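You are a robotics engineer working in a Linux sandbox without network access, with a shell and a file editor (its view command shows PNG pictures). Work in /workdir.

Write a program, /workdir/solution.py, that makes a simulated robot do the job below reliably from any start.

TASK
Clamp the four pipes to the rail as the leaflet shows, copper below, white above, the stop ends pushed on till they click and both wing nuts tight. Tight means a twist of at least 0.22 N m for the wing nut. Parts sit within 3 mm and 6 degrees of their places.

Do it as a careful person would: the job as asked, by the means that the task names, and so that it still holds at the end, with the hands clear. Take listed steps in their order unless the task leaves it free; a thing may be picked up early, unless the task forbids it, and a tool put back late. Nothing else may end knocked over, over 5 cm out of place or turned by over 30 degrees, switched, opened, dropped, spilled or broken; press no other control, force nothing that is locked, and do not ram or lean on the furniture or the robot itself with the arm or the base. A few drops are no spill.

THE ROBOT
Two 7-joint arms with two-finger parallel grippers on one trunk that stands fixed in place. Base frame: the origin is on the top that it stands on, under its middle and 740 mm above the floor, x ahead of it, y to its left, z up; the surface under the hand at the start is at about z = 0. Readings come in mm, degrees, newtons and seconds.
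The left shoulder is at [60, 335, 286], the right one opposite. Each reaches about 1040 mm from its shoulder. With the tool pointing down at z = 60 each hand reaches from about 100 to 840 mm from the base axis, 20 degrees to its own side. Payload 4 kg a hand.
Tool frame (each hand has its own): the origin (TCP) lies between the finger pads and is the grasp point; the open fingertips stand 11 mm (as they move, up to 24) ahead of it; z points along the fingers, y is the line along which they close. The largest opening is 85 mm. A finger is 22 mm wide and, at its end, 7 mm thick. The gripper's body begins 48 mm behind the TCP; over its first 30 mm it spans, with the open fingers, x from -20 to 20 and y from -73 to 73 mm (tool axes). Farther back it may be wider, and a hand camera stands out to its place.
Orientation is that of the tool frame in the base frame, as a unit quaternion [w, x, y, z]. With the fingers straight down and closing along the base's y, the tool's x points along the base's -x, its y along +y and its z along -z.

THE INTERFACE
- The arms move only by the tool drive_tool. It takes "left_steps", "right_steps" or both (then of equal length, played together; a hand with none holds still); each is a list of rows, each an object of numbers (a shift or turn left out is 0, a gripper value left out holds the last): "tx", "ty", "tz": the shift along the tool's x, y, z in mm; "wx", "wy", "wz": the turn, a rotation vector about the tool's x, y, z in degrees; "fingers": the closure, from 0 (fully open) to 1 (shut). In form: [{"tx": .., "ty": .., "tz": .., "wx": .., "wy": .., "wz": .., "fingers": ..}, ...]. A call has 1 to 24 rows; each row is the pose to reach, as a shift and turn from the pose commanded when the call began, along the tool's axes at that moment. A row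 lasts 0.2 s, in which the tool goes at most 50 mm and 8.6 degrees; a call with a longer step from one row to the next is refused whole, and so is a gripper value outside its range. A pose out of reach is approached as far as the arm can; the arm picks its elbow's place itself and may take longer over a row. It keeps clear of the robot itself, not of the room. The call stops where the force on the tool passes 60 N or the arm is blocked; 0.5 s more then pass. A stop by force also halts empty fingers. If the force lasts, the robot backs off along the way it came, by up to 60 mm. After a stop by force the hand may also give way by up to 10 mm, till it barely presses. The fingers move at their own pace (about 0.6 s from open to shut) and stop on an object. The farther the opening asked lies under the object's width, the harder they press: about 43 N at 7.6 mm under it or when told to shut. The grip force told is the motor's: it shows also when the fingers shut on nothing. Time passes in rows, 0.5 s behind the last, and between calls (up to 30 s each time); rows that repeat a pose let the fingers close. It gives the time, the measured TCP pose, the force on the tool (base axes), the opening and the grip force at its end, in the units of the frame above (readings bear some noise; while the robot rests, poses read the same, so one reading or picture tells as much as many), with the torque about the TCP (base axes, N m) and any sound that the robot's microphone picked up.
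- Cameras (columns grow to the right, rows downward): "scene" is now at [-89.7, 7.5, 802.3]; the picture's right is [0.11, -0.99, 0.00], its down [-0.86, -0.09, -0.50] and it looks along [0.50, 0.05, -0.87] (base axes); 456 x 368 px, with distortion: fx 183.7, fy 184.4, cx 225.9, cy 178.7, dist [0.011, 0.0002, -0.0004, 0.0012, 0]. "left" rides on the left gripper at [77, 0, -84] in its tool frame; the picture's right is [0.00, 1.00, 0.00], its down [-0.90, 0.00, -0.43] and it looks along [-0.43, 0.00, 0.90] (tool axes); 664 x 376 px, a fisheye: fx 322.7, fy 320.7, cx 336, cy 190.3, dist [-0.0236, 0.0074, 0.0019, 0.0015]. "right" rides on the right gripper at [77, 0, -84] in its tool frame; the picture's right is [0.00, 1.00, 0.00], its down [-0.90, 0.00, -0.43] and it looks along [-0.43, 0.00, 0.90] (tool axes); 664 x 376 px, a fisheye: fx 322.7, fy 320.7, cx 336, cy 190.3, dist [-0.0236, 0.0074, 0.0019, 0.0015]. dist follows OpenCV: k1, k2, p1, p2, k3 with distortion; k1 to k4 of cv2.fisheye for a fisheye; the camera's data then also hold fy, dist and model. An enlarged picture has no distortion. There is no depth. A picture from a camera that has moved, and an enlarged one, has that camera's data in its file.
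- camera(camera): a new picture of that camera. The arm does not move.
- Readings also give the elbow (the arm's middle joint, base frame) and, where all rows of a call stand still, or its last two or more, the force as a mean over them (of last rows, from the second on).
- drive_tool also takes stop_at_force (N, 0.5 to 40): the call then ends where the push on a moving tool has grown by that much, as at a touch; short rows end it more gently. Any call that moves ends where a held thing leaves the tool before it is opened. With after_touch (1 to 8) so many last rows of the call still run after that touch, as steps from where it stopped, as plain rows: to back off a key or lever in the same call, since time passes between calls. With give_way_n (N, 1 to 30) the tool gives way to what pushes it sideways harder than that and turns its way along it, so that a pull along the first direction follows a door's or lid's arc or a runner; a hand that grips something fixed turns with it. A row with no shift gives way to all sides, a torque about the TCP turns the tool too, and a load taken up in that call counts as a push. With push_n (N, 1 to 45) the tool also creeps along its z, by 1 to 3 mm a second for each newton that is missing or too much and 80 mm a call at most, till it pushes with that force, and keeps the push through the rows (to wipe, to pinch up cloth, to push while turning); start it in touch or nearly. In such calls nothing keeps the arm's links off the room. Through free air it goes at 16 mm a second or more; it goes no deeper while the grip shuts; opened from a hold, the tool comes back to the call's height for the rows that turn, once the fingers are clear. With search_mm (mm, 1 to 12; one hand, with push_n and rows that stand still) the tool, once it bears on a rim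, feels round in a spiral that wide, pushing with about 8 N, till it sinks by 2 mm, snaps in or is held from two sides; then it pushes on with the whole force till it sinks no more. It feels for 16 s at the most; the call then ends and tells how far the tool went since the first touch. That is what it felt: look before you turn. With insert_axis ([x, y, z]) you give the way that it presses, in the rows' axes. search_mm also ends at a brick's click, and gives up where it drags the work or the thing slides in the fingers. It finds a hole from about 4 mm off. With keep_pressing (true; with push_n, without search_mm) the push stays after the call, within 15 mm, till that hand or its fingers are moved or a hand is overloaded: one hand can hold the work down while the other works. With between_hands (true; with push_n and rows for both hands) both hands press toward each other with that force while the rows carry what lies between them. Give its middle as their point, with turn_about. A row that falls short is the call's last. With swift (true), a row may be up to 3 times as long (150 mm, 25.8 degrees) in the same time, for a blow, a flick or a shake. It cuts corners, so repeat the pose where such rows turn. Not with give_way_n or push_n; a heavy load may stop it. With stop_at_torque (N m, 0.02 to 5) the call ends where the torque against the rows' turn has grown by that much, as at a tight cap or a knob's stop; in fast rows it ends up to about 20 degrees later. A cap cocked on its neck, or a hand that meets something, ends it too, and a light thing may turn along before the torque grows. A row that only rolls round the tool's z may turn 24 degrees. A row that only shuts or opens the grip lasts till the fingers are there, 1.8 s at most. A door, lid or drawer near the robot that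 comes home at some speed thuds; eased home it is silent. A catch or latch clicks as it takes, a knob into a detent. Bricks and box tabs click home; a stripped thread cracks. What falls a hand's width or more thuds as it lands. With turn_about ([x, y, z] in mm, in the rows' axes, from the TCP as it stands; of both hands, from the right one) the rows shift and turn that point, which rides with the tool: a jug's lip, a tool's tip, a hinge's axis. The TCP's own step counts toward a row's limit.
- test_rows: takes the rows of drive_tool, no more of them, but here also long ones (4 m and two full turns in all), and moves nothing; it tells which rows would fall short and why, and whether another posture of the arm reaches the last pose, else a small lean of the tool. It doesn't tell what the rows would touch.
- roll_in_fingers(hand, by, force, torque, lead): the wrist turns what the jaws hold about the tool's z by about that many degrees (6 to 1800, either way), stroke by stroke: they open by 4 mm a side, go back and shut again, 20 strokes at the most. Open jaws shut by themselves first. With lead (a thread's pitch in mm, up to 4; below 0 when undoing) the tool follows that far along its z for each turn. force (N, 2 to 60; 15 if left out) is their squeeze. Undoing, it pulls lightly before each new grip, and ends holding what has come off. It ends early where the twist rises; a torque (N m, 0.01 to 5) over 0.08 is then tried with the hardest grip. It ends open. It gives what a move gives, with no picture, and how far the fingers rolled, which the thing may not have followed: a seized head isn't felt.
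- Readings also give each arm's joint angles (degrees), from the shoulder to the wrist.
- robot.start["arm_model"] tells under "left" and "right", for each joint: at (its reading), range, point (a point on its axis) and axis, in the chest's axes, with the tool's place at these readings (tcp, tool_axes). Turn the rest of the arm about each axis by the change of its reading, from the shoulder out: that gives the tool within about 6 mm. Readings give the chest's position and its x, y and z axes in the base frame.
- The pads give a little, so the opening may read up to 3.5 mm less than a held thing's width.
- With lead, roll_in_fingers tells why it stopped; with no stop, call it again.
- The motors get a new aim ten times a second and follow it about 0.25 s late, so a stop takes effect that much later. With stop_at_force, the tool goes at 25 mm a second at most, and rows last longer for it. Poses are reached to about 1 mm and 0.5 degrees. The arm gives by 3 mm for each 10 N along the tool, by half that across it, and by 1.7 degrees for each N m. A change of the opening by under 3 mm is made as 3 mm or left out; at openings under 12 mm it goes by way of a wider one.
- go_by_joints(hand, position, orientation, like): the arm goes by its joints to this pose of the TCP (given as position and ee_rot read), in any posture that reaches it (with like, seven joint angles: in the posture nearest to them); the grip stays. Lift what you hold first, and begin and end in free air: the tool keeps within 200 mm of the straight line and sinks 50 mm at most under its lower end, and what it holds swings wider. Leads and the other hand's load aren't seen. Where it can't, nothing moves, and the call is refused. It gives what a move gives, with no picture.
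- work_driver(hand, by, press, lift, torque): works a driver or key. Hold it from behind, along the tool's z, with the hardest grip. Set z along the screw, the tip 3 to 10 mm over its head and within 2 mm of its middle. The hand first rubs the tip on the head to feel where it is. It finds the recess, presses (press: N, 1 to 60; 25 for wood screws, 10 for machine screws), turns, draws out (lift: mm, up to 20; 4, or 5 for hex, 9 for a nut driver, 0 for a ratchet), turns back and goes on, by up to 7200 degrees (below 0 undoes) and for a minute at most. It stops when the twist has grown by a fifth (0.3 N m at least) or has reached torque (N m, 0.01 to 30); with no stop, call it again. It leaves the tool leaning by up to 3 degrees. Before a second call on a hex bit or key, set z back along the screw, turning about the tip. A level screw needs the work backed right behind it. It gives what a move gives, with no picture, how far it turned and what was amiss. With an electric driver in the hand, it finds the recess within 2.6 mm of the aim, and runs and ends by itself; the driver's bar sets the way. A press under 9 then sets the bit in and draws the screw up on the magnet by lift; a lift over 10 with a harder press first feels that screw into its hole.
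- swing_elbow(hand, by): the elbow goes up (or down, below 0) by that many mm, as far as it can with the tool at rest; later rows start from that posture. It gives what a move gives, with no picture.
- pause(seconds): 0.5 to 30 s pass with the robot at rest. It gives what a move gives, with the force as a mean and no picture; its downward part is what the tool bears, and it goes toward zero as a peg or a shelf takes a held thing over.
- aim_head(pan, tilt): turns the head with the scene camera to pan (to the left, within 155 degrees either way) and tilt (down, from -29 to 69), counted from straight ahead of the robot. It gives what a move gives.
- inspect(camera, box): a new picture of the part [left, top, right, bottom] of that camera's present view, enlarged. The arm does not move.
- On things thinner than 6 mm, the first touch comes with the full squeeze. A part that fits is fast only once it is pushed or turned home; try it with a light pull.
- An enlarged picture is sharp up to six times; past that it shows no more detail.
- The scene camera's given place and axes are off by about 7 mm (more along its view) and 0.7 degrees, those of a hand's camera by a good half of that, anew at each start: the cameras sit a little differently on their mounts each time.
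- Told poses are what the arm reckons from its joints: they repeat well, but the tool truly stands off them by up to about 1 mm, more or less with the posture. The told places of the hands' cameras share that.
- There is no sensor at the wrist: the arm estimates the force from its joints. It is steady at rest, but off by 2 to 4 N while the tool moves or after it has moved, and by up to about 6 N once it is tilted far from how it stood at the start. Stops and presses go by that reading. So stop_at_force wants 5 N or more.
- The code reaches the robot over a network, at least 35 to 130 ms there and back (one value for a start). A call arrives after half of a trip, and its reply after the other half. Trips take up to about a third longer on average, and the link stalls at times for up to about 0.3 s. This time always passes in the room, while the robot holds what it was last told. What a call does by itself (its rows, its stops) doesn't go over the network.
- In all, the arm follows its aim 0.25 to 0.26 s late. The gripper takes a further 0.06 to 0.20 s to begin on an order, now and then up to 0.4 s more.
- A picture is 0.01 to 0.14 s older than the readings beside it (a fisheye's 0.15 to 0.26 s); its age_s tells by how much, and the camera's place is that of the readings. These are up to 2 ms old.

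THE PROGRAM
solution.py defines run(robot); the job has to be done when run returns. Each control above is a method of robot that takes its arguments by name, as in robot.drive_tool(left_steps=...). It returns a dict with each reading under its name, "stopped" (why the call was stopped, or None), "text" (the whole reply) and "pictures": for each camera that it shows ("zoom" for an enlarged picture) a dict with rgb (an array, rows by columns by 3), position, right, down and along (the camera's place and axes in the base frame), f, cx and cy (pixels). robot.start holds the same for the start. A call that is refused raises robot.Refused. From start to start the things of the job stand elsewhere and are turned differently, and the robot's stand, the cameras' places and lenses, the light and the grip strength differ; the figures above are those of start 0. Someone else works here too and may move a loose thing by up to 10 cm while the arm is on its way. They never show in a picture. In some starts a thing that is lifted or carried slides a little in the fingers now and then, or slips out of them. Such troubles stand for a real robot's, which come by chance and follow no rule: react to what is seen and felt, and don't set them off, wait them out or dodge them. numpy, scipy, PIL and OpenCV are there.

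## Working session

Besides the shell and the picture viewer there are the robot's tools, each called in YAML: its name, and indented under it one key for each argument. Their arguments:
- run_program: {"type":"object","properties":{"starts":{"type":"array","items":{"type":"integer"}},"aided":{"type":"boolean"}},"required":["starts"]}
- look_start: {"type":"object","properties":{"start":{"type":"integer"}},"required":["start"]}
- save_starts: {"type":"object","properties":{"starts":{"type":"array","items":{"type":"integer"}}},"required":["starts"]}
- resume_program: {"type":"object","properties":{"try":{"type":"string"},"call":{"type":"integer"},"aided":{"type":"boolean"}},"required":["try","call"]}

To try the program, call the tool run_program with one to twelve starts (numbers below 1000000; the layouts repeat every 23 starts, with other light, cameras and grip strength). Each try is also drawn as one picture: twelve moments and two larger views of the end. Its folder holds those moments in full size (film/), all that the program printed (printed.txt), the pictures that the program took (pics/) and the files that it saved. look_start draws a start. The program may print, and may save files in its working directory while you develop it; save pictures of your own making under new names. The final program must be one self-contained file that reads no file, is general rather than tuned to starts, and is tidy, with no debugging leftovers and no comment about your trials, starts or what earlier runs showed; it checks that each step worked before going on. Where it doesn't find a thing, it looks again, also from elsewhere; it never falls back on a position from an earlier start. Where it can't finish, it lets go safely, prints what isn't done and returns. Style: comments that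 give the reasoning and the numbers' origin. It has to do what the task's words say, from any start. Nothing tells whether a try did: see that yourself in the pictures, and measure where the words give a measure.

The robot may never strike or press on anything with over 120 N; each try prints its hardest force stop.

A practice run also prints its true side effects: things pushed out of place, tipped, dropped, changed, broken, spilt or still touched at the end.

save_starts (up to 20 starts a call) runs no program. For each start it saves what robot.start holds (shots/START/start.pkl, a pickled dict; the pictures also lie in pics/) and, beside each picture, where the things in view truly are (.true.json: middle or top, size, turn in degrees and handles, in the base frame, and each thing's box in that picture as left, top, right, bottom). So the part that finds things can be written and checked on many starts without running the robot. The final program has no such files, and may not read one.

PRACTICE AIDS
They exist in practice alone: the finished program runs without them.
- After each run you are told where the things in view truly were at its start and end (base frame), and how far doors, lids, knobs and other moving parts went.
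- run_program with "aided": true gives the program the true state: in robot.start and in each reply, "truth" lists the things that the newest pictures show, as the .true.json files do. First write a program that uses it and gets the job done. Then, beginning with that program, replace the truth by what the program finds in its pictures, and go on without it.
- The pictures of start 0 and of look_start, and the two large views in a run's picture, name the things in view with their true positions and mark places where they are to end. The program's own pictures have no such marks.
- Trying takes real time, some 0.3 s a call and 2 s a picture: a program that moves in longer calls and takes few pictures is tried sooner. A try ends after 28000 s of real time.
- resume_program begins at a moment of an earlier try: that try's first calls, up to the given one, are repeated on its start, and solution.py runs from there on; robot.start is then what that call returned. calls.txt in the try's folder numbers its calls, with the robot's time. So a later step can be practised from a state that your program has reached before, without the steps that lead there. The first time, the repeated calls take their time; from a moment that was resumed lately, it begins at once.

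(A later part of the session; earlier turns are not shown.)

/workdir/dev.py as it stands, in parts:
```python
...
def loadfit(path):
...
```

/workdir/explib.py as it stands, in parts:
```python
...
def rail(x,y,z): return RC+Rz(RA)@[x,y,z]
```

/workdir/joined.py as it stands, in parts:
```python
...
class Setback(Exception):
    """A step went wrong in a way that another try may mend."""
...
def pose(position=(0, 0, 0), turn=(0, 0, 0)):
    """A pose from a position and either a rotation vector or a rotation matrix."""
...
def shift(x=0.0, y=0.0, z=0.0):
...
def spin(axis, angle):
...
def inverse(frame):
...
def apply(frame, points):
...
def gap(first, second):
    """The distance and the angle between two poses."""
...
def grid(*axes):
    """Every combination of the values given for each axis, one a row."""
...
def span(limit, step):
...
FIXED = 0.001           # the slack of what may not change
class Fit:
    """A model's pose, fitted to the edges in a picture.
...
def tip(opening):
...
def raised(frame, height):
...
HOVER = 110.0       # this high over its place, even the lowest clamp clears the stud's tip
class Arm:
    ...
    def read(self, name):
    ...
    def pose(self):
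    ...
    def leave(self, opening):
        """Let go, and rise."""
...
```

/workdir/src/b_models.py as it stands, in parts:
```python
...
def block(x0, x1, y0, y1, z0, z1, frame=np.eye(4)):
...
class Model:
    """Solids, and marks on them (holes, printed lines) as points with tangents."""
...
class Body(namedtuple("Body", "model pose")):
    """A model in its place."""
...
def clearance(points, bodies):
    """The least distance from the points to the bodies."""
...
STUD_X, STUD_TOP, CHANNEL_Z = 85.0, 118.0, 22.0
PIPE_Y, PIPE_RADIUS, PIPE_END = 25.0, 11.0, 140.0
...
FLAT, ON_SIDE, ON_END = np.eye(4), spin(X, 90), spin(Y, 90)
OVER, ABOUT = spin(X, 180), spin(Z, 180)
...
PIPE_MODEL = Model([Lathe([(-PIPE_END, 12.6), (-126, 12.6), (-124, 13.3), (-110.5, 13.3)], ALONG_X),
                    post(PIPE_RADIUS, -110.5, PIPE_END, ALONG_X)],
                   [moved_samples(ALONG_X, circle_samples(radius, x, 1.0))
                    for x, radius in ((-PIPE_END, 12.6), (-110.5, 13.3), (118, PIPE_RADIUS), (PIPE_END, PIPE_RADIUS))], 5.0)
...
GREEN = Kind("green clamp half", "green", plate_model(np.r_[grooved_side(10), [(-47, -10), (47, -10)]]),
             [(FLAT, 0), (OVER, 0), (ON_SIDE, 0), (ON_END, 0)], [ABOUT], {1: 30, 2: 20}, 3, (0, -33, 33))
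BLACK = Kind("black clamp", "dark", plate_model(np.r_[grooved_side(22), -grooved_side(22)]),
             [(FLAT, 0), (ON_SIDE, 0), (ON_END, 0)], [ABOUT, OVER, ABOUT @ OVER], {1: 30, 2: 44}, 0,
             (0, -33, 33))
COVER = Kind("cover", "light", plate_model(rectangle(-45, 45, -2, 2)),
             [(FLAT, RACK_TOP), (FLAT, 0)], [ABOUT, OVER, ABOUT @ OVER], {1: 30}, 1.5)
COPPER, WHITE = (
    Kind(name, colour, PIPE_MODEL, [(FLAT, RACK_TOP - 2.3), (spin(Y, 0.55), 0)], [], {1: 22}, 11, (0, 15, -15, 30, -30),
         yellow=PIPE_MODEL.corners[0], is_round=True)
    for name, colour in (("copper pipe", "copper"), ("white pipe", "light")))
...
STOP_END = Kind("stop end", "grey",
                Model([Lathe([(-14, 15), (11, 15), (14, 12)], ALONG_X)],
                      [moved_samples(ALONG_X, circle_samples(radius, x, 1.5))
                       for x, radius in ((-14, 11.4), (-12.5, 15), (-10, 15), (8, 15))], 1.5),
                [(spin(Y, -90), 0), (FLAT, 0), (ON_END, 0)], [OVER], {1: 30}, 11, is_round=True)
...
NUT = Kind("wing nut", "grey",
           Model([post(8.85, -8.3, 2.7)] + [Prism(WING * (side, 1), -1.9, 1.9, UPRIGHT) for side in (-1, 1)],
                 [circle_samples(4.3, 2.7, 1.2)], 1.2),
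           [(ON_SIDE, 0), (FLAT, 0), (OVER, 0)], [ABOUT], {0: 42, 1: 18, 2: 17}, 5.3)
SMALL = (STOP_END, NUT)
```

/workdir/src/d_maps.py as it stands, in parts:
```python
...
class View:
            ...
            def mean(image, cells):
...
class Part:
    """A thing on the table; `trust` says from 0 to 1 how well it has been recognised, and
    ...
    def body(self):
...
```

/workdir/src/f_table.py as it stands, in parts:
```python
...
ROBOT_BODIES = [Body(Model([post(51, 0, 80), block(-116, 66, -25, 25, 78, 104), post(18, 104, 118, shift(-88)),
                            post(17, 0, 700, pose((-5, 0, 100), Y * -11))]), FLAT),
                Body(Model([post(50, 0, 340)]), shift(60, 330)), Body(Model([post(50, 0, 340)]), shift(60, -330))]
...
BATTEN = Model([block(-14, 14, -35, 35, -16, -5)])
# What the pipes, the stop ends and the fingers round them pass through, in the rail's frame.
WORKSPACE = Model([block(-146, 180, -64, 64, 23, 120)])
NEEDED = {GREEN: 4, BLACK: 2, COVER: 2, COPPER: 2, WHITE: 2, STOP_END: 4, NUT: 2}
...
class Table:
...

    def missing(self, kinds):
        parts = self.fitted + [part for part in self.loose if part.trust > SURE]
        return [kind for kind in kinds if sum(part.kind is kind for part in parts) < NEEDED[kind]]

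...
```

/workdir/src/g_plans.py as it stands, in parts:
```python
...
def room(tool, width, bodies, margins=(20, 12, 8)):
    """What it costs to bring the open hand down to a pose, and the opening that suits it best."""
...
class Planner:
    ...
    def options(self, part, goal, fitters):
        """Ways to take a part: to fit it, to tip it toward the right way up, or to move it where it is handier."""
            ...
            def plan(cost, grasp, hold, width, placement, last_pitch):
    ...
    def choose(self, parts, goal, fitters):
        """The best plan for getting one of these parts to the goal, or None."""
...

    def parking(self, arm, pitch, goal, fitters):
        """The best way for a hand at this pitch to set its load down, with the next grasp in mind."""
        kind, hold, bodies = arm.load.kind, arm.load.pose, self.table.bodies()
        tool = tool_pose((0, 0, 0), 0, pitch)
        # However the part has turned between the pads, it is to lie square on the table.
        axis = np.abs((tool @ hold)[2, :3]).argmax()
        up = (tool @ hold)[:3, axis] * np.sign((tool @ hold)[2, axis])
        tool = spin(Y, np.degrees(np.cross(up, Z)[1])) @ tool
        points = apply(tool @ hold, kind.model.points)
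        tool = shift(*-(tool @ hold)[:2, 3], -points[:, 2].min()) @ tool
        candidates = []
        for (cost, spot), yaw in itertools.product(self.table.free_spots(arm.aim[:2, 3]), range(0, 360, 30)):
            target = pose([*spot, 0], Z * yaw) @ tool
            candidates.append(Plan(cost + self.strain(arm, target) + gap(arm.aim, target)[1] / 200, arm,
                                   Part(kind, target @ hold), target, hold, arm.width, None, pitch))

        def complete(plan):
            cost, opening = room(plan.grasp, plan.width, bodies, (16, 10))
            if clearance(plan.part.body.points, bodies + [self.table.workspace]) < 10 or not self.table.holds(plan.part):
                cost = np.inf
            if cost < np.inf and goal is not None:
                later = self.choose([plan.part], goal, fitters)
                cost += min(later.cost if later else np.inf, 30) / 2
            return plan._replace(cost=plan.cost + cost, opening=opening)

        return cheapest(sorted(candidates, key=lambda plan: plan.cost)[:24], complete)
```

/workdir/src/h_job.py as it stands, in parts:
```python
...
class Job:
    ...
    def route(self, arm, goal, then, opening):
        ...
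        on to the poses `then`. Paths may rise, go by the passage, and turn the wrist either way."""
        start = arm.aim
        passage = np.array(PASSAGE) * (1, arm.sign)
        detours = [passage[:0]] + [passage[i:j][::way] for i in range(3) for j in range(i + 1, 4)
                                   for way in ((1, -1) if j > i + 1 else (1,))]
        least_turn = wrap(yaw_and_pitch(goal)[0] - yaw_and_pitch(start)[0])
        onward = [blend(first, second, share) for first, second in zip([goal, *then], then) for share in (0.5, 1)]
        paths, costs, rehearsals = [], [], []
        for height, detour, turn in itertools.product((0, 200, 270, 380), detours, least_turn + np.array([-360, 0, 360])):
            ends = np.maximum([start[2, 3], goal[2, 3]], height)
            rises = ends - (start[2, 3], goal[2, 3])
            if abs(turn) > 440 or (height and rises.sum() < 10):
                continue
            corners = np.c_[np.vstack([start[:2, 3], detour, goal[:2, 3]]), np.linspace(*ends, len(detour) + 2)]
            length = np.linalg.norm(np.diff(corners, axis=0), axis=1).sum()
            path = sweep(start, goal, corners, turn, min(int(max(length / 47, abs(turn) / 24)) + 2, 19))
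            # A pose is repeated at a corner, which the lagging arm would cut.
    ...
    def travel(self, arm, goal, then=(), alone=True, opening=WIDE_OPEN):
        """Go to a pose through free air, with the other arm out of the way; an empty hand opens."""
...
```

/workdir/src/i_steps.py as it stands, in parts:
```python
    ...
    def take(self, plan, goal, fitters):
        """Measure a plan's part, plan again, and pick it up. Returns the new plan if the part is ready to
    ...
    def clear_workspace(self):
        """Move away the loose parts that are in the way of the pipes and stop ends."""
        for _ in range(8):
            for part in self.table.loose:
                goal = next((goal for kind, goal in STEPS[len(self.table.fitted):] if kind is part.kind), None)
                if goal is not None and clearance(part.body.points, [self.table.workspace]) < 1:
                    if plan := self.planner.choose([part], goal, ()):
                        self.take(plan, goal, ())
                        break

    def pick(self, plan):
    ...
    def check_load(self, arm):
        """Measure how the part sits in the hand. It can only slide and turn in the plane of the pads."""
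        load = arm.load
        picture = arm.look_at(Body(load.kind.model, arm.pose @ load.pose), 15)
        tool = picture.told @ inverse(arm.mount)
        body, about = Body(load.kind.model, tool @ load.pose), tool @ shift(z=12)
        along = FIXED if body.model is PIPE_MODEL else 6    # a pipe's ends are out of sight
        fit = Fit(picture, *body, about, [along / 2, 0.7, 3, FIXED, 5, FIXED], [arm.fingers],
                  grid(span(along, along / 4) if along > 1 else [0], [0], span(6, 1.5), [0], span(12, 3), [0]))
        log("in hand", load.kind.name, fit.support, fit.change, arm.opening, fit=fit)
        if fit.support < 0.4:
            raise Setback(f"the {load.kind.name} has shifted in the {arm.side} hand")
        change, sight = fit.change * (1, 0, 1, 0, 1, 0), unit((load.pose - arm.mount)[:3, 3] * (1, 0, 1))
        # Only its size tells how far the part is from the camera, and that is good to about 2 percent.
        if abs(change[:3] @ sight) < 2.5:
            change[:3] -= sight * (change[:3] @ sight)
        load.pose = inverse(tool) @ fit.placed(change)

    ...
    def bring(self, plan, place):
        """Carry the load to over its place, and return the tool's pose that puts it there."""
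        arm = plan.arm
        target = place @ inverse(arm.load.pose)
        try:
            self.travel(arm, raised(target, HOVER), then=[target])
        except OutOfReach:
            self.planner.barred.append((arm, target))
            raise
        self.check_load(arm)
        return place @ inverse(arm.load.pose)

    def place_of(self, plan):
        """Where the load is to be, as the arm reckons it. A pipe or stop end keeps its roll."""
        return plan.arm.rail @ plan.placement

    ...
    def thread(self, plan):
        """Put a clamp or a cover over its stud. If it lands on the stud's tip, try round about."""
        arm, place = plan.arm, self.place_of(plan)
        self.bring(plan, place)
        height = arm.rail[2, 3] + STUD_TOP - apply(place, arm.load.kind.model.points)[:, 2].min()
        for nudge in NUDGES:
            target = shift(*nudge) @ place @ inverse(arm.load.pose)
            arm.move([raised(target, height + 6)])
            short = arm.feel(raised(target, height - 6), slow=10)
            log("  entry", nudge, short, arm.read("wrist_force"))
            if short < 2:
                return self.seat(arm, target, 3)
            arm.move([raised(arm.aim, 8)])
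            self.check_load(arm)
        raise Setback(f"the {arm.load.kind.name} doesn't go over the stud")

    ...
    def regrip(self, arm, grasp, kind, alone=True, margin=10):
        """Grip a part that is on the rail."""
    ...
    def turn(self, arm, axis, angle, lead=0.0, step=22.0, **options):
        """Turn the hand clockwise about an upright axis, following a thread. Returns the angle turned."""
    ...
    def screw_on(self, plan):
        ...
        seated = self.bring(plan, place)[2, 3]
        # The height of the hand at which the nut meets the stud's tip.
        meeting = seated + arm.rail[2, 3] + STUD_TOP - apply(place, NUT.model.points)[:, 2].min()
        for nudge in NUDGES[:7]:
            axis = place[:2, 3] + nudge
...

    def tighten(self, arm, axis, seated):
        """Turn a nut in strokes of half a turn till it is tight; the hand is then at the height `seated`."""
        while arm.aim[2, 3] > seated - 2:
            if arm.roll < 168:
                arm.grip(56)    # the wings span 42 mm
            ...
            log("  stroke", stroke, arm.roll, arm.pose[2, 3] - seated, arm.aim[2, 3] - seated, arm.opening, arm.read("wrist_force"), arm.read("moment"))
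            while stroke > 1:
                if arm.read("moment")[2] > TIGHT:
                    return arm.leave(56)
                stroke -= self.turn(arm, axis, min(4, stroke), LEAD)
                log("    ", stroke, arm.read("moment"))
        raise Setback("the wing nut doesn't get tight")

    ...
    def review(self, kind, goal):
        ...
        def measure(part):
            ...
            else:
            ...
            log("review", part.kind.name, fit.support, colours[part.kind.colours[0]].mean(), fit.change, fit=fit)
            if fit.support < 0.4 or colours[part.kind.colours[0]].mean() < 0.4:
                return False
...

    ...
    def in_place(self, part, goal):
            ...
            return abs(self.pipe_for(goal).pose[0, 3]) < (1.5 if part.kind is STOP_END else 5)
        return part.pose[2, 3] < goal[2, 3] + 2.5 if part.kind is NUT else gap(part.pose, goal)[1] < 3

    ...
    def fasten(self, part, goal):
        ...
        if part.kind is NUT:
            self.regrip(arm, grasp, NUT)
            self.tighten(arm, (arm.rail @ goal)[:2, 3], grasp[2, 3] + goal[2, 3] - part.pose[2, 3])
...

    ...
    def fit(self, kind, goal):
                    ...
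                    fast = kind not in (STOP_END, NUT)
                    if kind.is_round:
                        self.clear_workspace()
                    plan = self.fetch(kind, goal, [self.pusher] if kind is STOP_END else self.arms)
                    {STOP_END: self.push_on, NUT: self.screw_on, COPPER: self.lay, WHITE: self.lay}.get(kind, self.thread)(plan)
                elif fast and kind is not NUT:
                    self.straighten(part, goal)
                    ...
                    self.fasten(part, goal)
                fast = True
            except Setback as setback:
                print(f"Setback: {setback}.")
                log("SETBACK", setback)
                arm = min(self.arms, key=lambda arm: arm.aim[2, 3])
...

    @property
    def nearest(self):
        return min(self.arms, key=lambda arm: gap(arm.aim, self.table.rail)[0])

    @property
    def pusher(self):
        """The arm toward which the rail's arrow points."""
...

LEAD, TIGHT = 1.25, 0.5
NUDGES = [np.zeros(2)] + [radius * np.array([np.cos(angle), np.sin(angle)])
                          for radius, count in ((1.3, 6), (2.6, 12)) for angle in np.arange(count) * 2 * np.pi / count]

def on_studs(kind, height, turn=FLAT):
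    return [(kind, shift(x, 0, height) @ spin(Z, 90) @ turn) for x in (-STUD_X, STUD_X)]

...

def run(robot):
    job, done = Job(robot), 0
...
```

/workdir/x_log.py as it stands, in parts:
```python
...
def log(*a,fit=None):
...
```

```bash
cd /workdir && cp -r src src_034 && python - <<'EOF'
import re
def sub(f,a,b):
    s=open('src/'+f).read(); assert s.count(a)==1,(f,a,s.count(a)); open('src/'+f,'w').write(s.replace(a,b))
s=open('src/i_steps.py').read()
i=s.index('def on_studs'); j=s.index('def run(robot)')
open('src/i_steps.py','w').write(s[:i]+s[j:])
sub('b_models.py','SMALL = (STOP_END, NUT)\n','''SMALL = (STOP_END, NUT)


def on_studs(kind, height, turn=FLAT):
    return [(kind, shift(x, 0, height) @ spin(Z, 90) @ turn) for x in (-STUD_X, STUD_X)]


def in_grooves(kind, height, x=0.0):
    return [(kind, shift(x, y, height)) for y in (-PIPE_Y, PIPE_Y)]


# The leaflet's order, with each part's goal in the rail's frame. The heights are those of the parts
# stacked on the channels' floor; a stop end goes 22 mm onto its pipe.
STEPS = (on_studs(GREEN, 32) + in_grooves(COPPER, 42) + in_grooves(STOP_END, 42, 132) + on_studs(BLACK, 64)
         + in_grooves(WHITE, 86) + in_grooves(STOP_END, 86, 132) + on_studs(GREEN, 96, OVER) + on_studs(COVER, 108)
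         + on_studs(NUT, 118.3))
''')
sub('f_table.py','''# What the pipes, the stop ends and the fingers round them pass through, in the rail's frame.
WORKSPACE = Model([block(-146, 180, -64, 64, 23, 120)])''','''# What the pipes, the stop ends and the fingers round them pass through or hide, in the rail's frame.
WORKSPACE = Model([block(-146, 180, -64, 64, 0, 120)])''')
sub('f_table.py','''    def missing(self, kinds):''','''    @property
    def finished(self):
        """The assembly as it will be in the end."""
        return [Body(kind.model, self.rail @ goal) for kind, goal in STEPS]

    def missing(self, kinds):''')
sub('g_plans.py','''    def parking(self, arm, pitch, goal, fitters):
        """The best way for a hand at this pitch to set its load down, with the next grasp in mind."""
        kind, hold, bodies = arm.load.kind, arm.load.pose, self.table.bodies()
''','''    def must_move(self, part, goal):
        """Whether a part is in the way, or will be shut in by the assembly as that grows."""
        bodies, plans = self.table.finished + ROBOT_BODIES, self.options(part, goal, ())
        return clearance(part.body.points, [self.table.workspace]) < 1 or (
            gap(part.pose, self.table.rail)[0] < 280
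            and not any(room(plan.grasp, plan.width, bodies)[0] < 2 for plan in plans if plan.cost < np.inf))

    def parking(self, arm, pitch, goal, fitters):
        """The best way for a hand at this pitch to set its load down, with the next grasp in mind."""
        kind, hold, bodies = arm.load.kind, arm.load.pose, self.table.bodies() + self.table.finished
''')
sub('i_steps.py','''        """Move away the loose parts that are in the way of the pipes and stop ends."""''','''        """Move away the loose parts that lie too near the rail, while they can still be got at."""''')
sub('i_steps.py','''                if goal is not None and clearance(part.body.points, [self.table.workspace]) < 1:
                    if plan := self.planner.choose([part], goal, ()):
                        self.take(plan, goal, ())
                        break
''','''                plan = goal is not None and self.planner.must_move(part, goal) and self.planner.choose([part], goal, ())
                if plan:
                    log("clear", part.kind.name, (inverse(self.table.rail) @ part.pose)[:3, 3])
                    self.take(plan, goal, ())
                    break
            else:
                return
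''')
sub('i_steps.py','''                    if kind.is_round:
                        self.clear_workspace()
''','''                    if len(self.table.fitted) >= 2:     # the lowest clamps are in nobody's way
                        self.clear_workspace()
''')
sub('i_steps.py','''        fit = Fit(picture, *body, about, [along / 2, 0.7, 3, FIXED, 5, FIXED], [arm.fingers],
                  grid(span(along, along / 4) if along > 1 else [0], [0], span(6, 1.5), [0], span(12, 3), [0]))
''','''        # The search also goes a little sideways, by as much as the camera's calibration may be off.
        trials = grid(span(along, along / 4) if along > 1 else [0], span(1.6, 0.8), span(6, 1.5), [0], span(12, 3), [0])
        fits = [Fit(picture, *body, about, [along / 2, 1, 3, FIXED, 5, FIXED], [arm.fingers], choice)
                for choice in (None, trials)]
        fit = fits[int(fits[1].support > fits[0].support + 0.03)]
''')
sub('i_steps.py','''        """Carry the load to over its place, and return the tool's pose that puts it there."""
        arm = plan.arm
        target = place @ inverse(arm.load.pose)
        try:
            self.travel(arm, raised(target, HOVER), then=[target])
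''','''        """Carry the load to over its place, and return the tool's pose that puts it there."""
        arm = plan.arm
        target = place @ inverse(arm.load.pose)
        try:
            self.travel(arm, raised(target, self.under_studs(arm, place) + 22), then=[target])
''')
sub('i_steps.py','''    def place_of(self, plan):''','''    def under_studs(self, arm, place):
        """How far the load's bottom is below the studs' tips, once it is in its place."""
        return arm.rail[2, 3] + STUD_TOP - apply(place, arm.load.kind.model.points)[:, 2].min()

    def place_of(self, plan):''')
sub('i_steps.py','''        height = arm.rail[2, 3] + STUD_TOP - apply(place, arm.load.kind.model.points)[:, 2].min()
        for nudge''','''        height = self.under_studs(arm, place)
        for nudge''')
sub('i_steps.py','''        # The height of the hand at which the nut meets the stud's tip.
        meeting = seated + arm.rail[2, 3] + STUD_TOP - apply(place, NUT.model.points)[:, 2].min()
''','''        meeting = seated + self.under_studs(arm, place)     # the hand's height as the nut meets the stud
''')
sub('i_steps.py','''        while arm.aim[2, 3] > seated - 2:
''','''        idle = [0]      # what the twist reads while the nut runs free
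        while arm.aim[2, 3] > seated - 2:
''')
sub('i_steps.py','''            while stroke > 1:
                if arm.read("moment")[2] > TIGHT:
                    return arm.leave(56)
                stroke -= self.turn(arm, axis, min(4, stroke), LEAD)
                log("    ", stroke, arm.read("moment"))
''','''            twists = [arm.read("moment")[2]]
            idle += twists if stroke < 1 and arm.aim[2, 3] > seated + 0.7 else []
            while stroke > 1:
                stroke -= self.turn(arm, axis, min(4, stroke), LEAD)
                twists.append(arm.read("moment")[2])
                log("    ", stroke, arm.read("moment"), np.mean(idle))
                if np.mean(twists[-2:]) - np.mean(idle) > TIGHT:
                    if arm.aim[2, 3] > seated + 2.5:
                        raise Setback("the wing nut is stuck above its seat")
                    return arm.leave(56)
''')
sub('i_steps.py','LEAD, TIGHT = 1.25, 0.5\n','''LEAD = 1.25     # of the studs' M8 thread
TIGHT = 0.46    # N m; the 0.22 that is asked, and 2.5 times the noise in a mean of two readings
# Where to try next if a part misses its stud or pipe; the holes leave about a millimetre of play.
''')
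sub('i_steps.py','''                fast = True
            except''','''                fast = True
                if kind is NUT:     # grey on a grey cover, it is better felt than seen
                    return self.table.fitted.append(Part(kind, goal))
            except''')
sub('i_steps.py','''                elif fast and kind is not NUT:''','''                elif fast:''')
sub('i_steps.py','''            if fit.support < 0.4 or colours[part.kind.colours[0]].mean() < 0.4:''','''            if fit.support < (0.3 if part.kind is NUT else 0.4) or colours[part.kind.colours[0]].mean() < 0.4:''')
sub('i_steps.py','''        return part.pose[2, 3] < goal[2, 3] + 2.5 if part.kind is NUT else gap(part.pose, goal)[1] < 3''','''        return gap(part.pose, goal)[1] < 3''')
sub('i_steps.py','''            self.regrip(arm, grasp, NUT)''','''            self.regrip(arm, grasp, NUT, margin=38)''')
sub('h_job.py','''itertools.product((0, 200, 270, 380), detours,''','''itertools.product((0, 165, 210, 280, 380), detours,''')
EOF
./build.sh x_log.py && cat dev.py | head -40 && python - <<'EOF'
exec(open('/workdir/dev.py').read())
import glob,time
for f in ['034_start8/fit_0429','034_start8/fit_0477','034_start8/fit_0511','034_start8/fit_0577','034_start5/fit_0498','034_start9/fit_0601']:
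    a=list(loadfit(f'/workdir/runs/{f}.pkl')); a[4]=list(a[4]); a[4][1]=1
    along=FIXED if a[1] is PIPE_MODEL else 6
    for tr in (None,grid(span(along, along / 4) if along > 1 else [0], span(1.6, 0.8), span(6, 1.5), [0], span(12, 3), [0])):
        t=time.time(); ft=Fit(*a[:6],tr); print(f,round(ft.support,2),ft.change.round(1),round(time.time()-t,2))
EOF
```

```text
2053 solution.py
import glob, json, pickle, sys, os
SRC=sorted(glob.glob('/workdir/src/*.py'))
open('/workdir/joined.py','w').write(''.join(open(f).read() for f in SRC)); exec(compile(open('/workdir/joined.py').read(),'/workdir/joined.py','exec'))
def log(*a,**k): pass
np.set_printoptions(precision=2,suppress=True,linewidth=150)
def loadpic(path):
    if path.endswith('.pkl'): return pickle.load(open(path,'rb'))
    d=json.load(open(path[:-4]+'.json')); d['rgb']=cv2.imread(path)[:,:,::-1].copy(); return d
def draw(fit,im=None,k=1):
    if im is None: im=cv2.resize(fit.picture.rgb[:,:,::-1],None,fx=k,fy=k,interpolation=cv2.INTER_CUBIC)
    w=getattr(fit,'weights',np.zeros(len(fit.points)))
    if len(w)!=len(fit.points): w=np.zeros(len(fit.points))
    for p,a in zip(fit.pixels(fit.change),w):
        q=((p+.5)*k-.5)*16
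        cv2.circle(im,(int(q[0]),int(q[1])),16,(255,255,0) if a>.5 else (0,0,255),-1,cv2.LINE_AA,4)
    return im
def sheet(ims,cols,path,size=None):
    if size: ims=[cv2.resize(i,None,fx=size/i.shape[1],fy=size/i.shape[1],interpolation=cv2.INTER_AREA) for i in ims]
    h=max(i.shape[0] for i in ims); w=max(i.shape[1] for i in ims)
    ims=[cv2.copyMakeBorder(i,0,h-i.shape[0],0,w-i.shape[1],0) for i in ims]
    while len(ims)%cols: ims.append(np.zeros_like(ims[0]))
    cv2.imwrite(path,np.vstack([np.hstack(ims[r:r+cols]) for r in range(0,len(ims),cols)]))

def loadfit(path):
    d=pickle.load(open(path,'rb')); p=Picture.__new__(Picture); vars(p).update(d['pic'],rgb=cv2.imdecode(d['png'],1),blurs={})
    M=lambda n: finger_model(n) if isinstance(n,int) else {k.name:k for k in [RAIL,*NEEDED]}[n].model
    return [p,M(d['model']),*d['rest'],[Body(M(n),q) for n,q in d['screens']],d['trials']]
034_start8/fit_0429 0.98 [-0.  -1.4 -0.2  0.   0.2 -0. ] 0.02
034_start8/fit_0429 0.98 [-0.  -1.4 -0.2  0.   0.2 -0. ] 0.02
034_start8/fit_0477 0.95 [ 0.  -1.3  0.4  0.   0.5  0. ] 0.01
034_start8/fit_0477 0.95 [ 0.  -1.3  0.4  0.   0.5  0. ] 0.02
034_start8/fit_0511 0.97 [ 0.  -1.3  0.7  0.   0.9 -0. ] 0.01
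034_start8/fit_0511 0.97 [ 0.  -1.3  0.7  0.   0.9 -0. ] 0.02
034_start8/fit_0577 0.98 [-0.  -1.4  4.2  0.  -0.9 -0. ] 0.01
034_start8/fit_0577 0.98 [-0.  -1.4  4.2  0.  -0.9 -0. ] 0.02
034_start5/fit_0498 0.99 [ 0.  -0.3  0.6  0.   0.6  0. ] 0.01
034_start5/fit_0498 0.76 [-0.   0.2 -2.4  0.   3.4  0. ] 0.02
034_start9/fit_0601 0.98 [-1.5 -0.3  3.9 -0.   0.7  0. ] 0.02
034_start9/fit_0601 0.98 [-1.5 -0.3  3.9 -0.   0.7  0. ] 0.11
```

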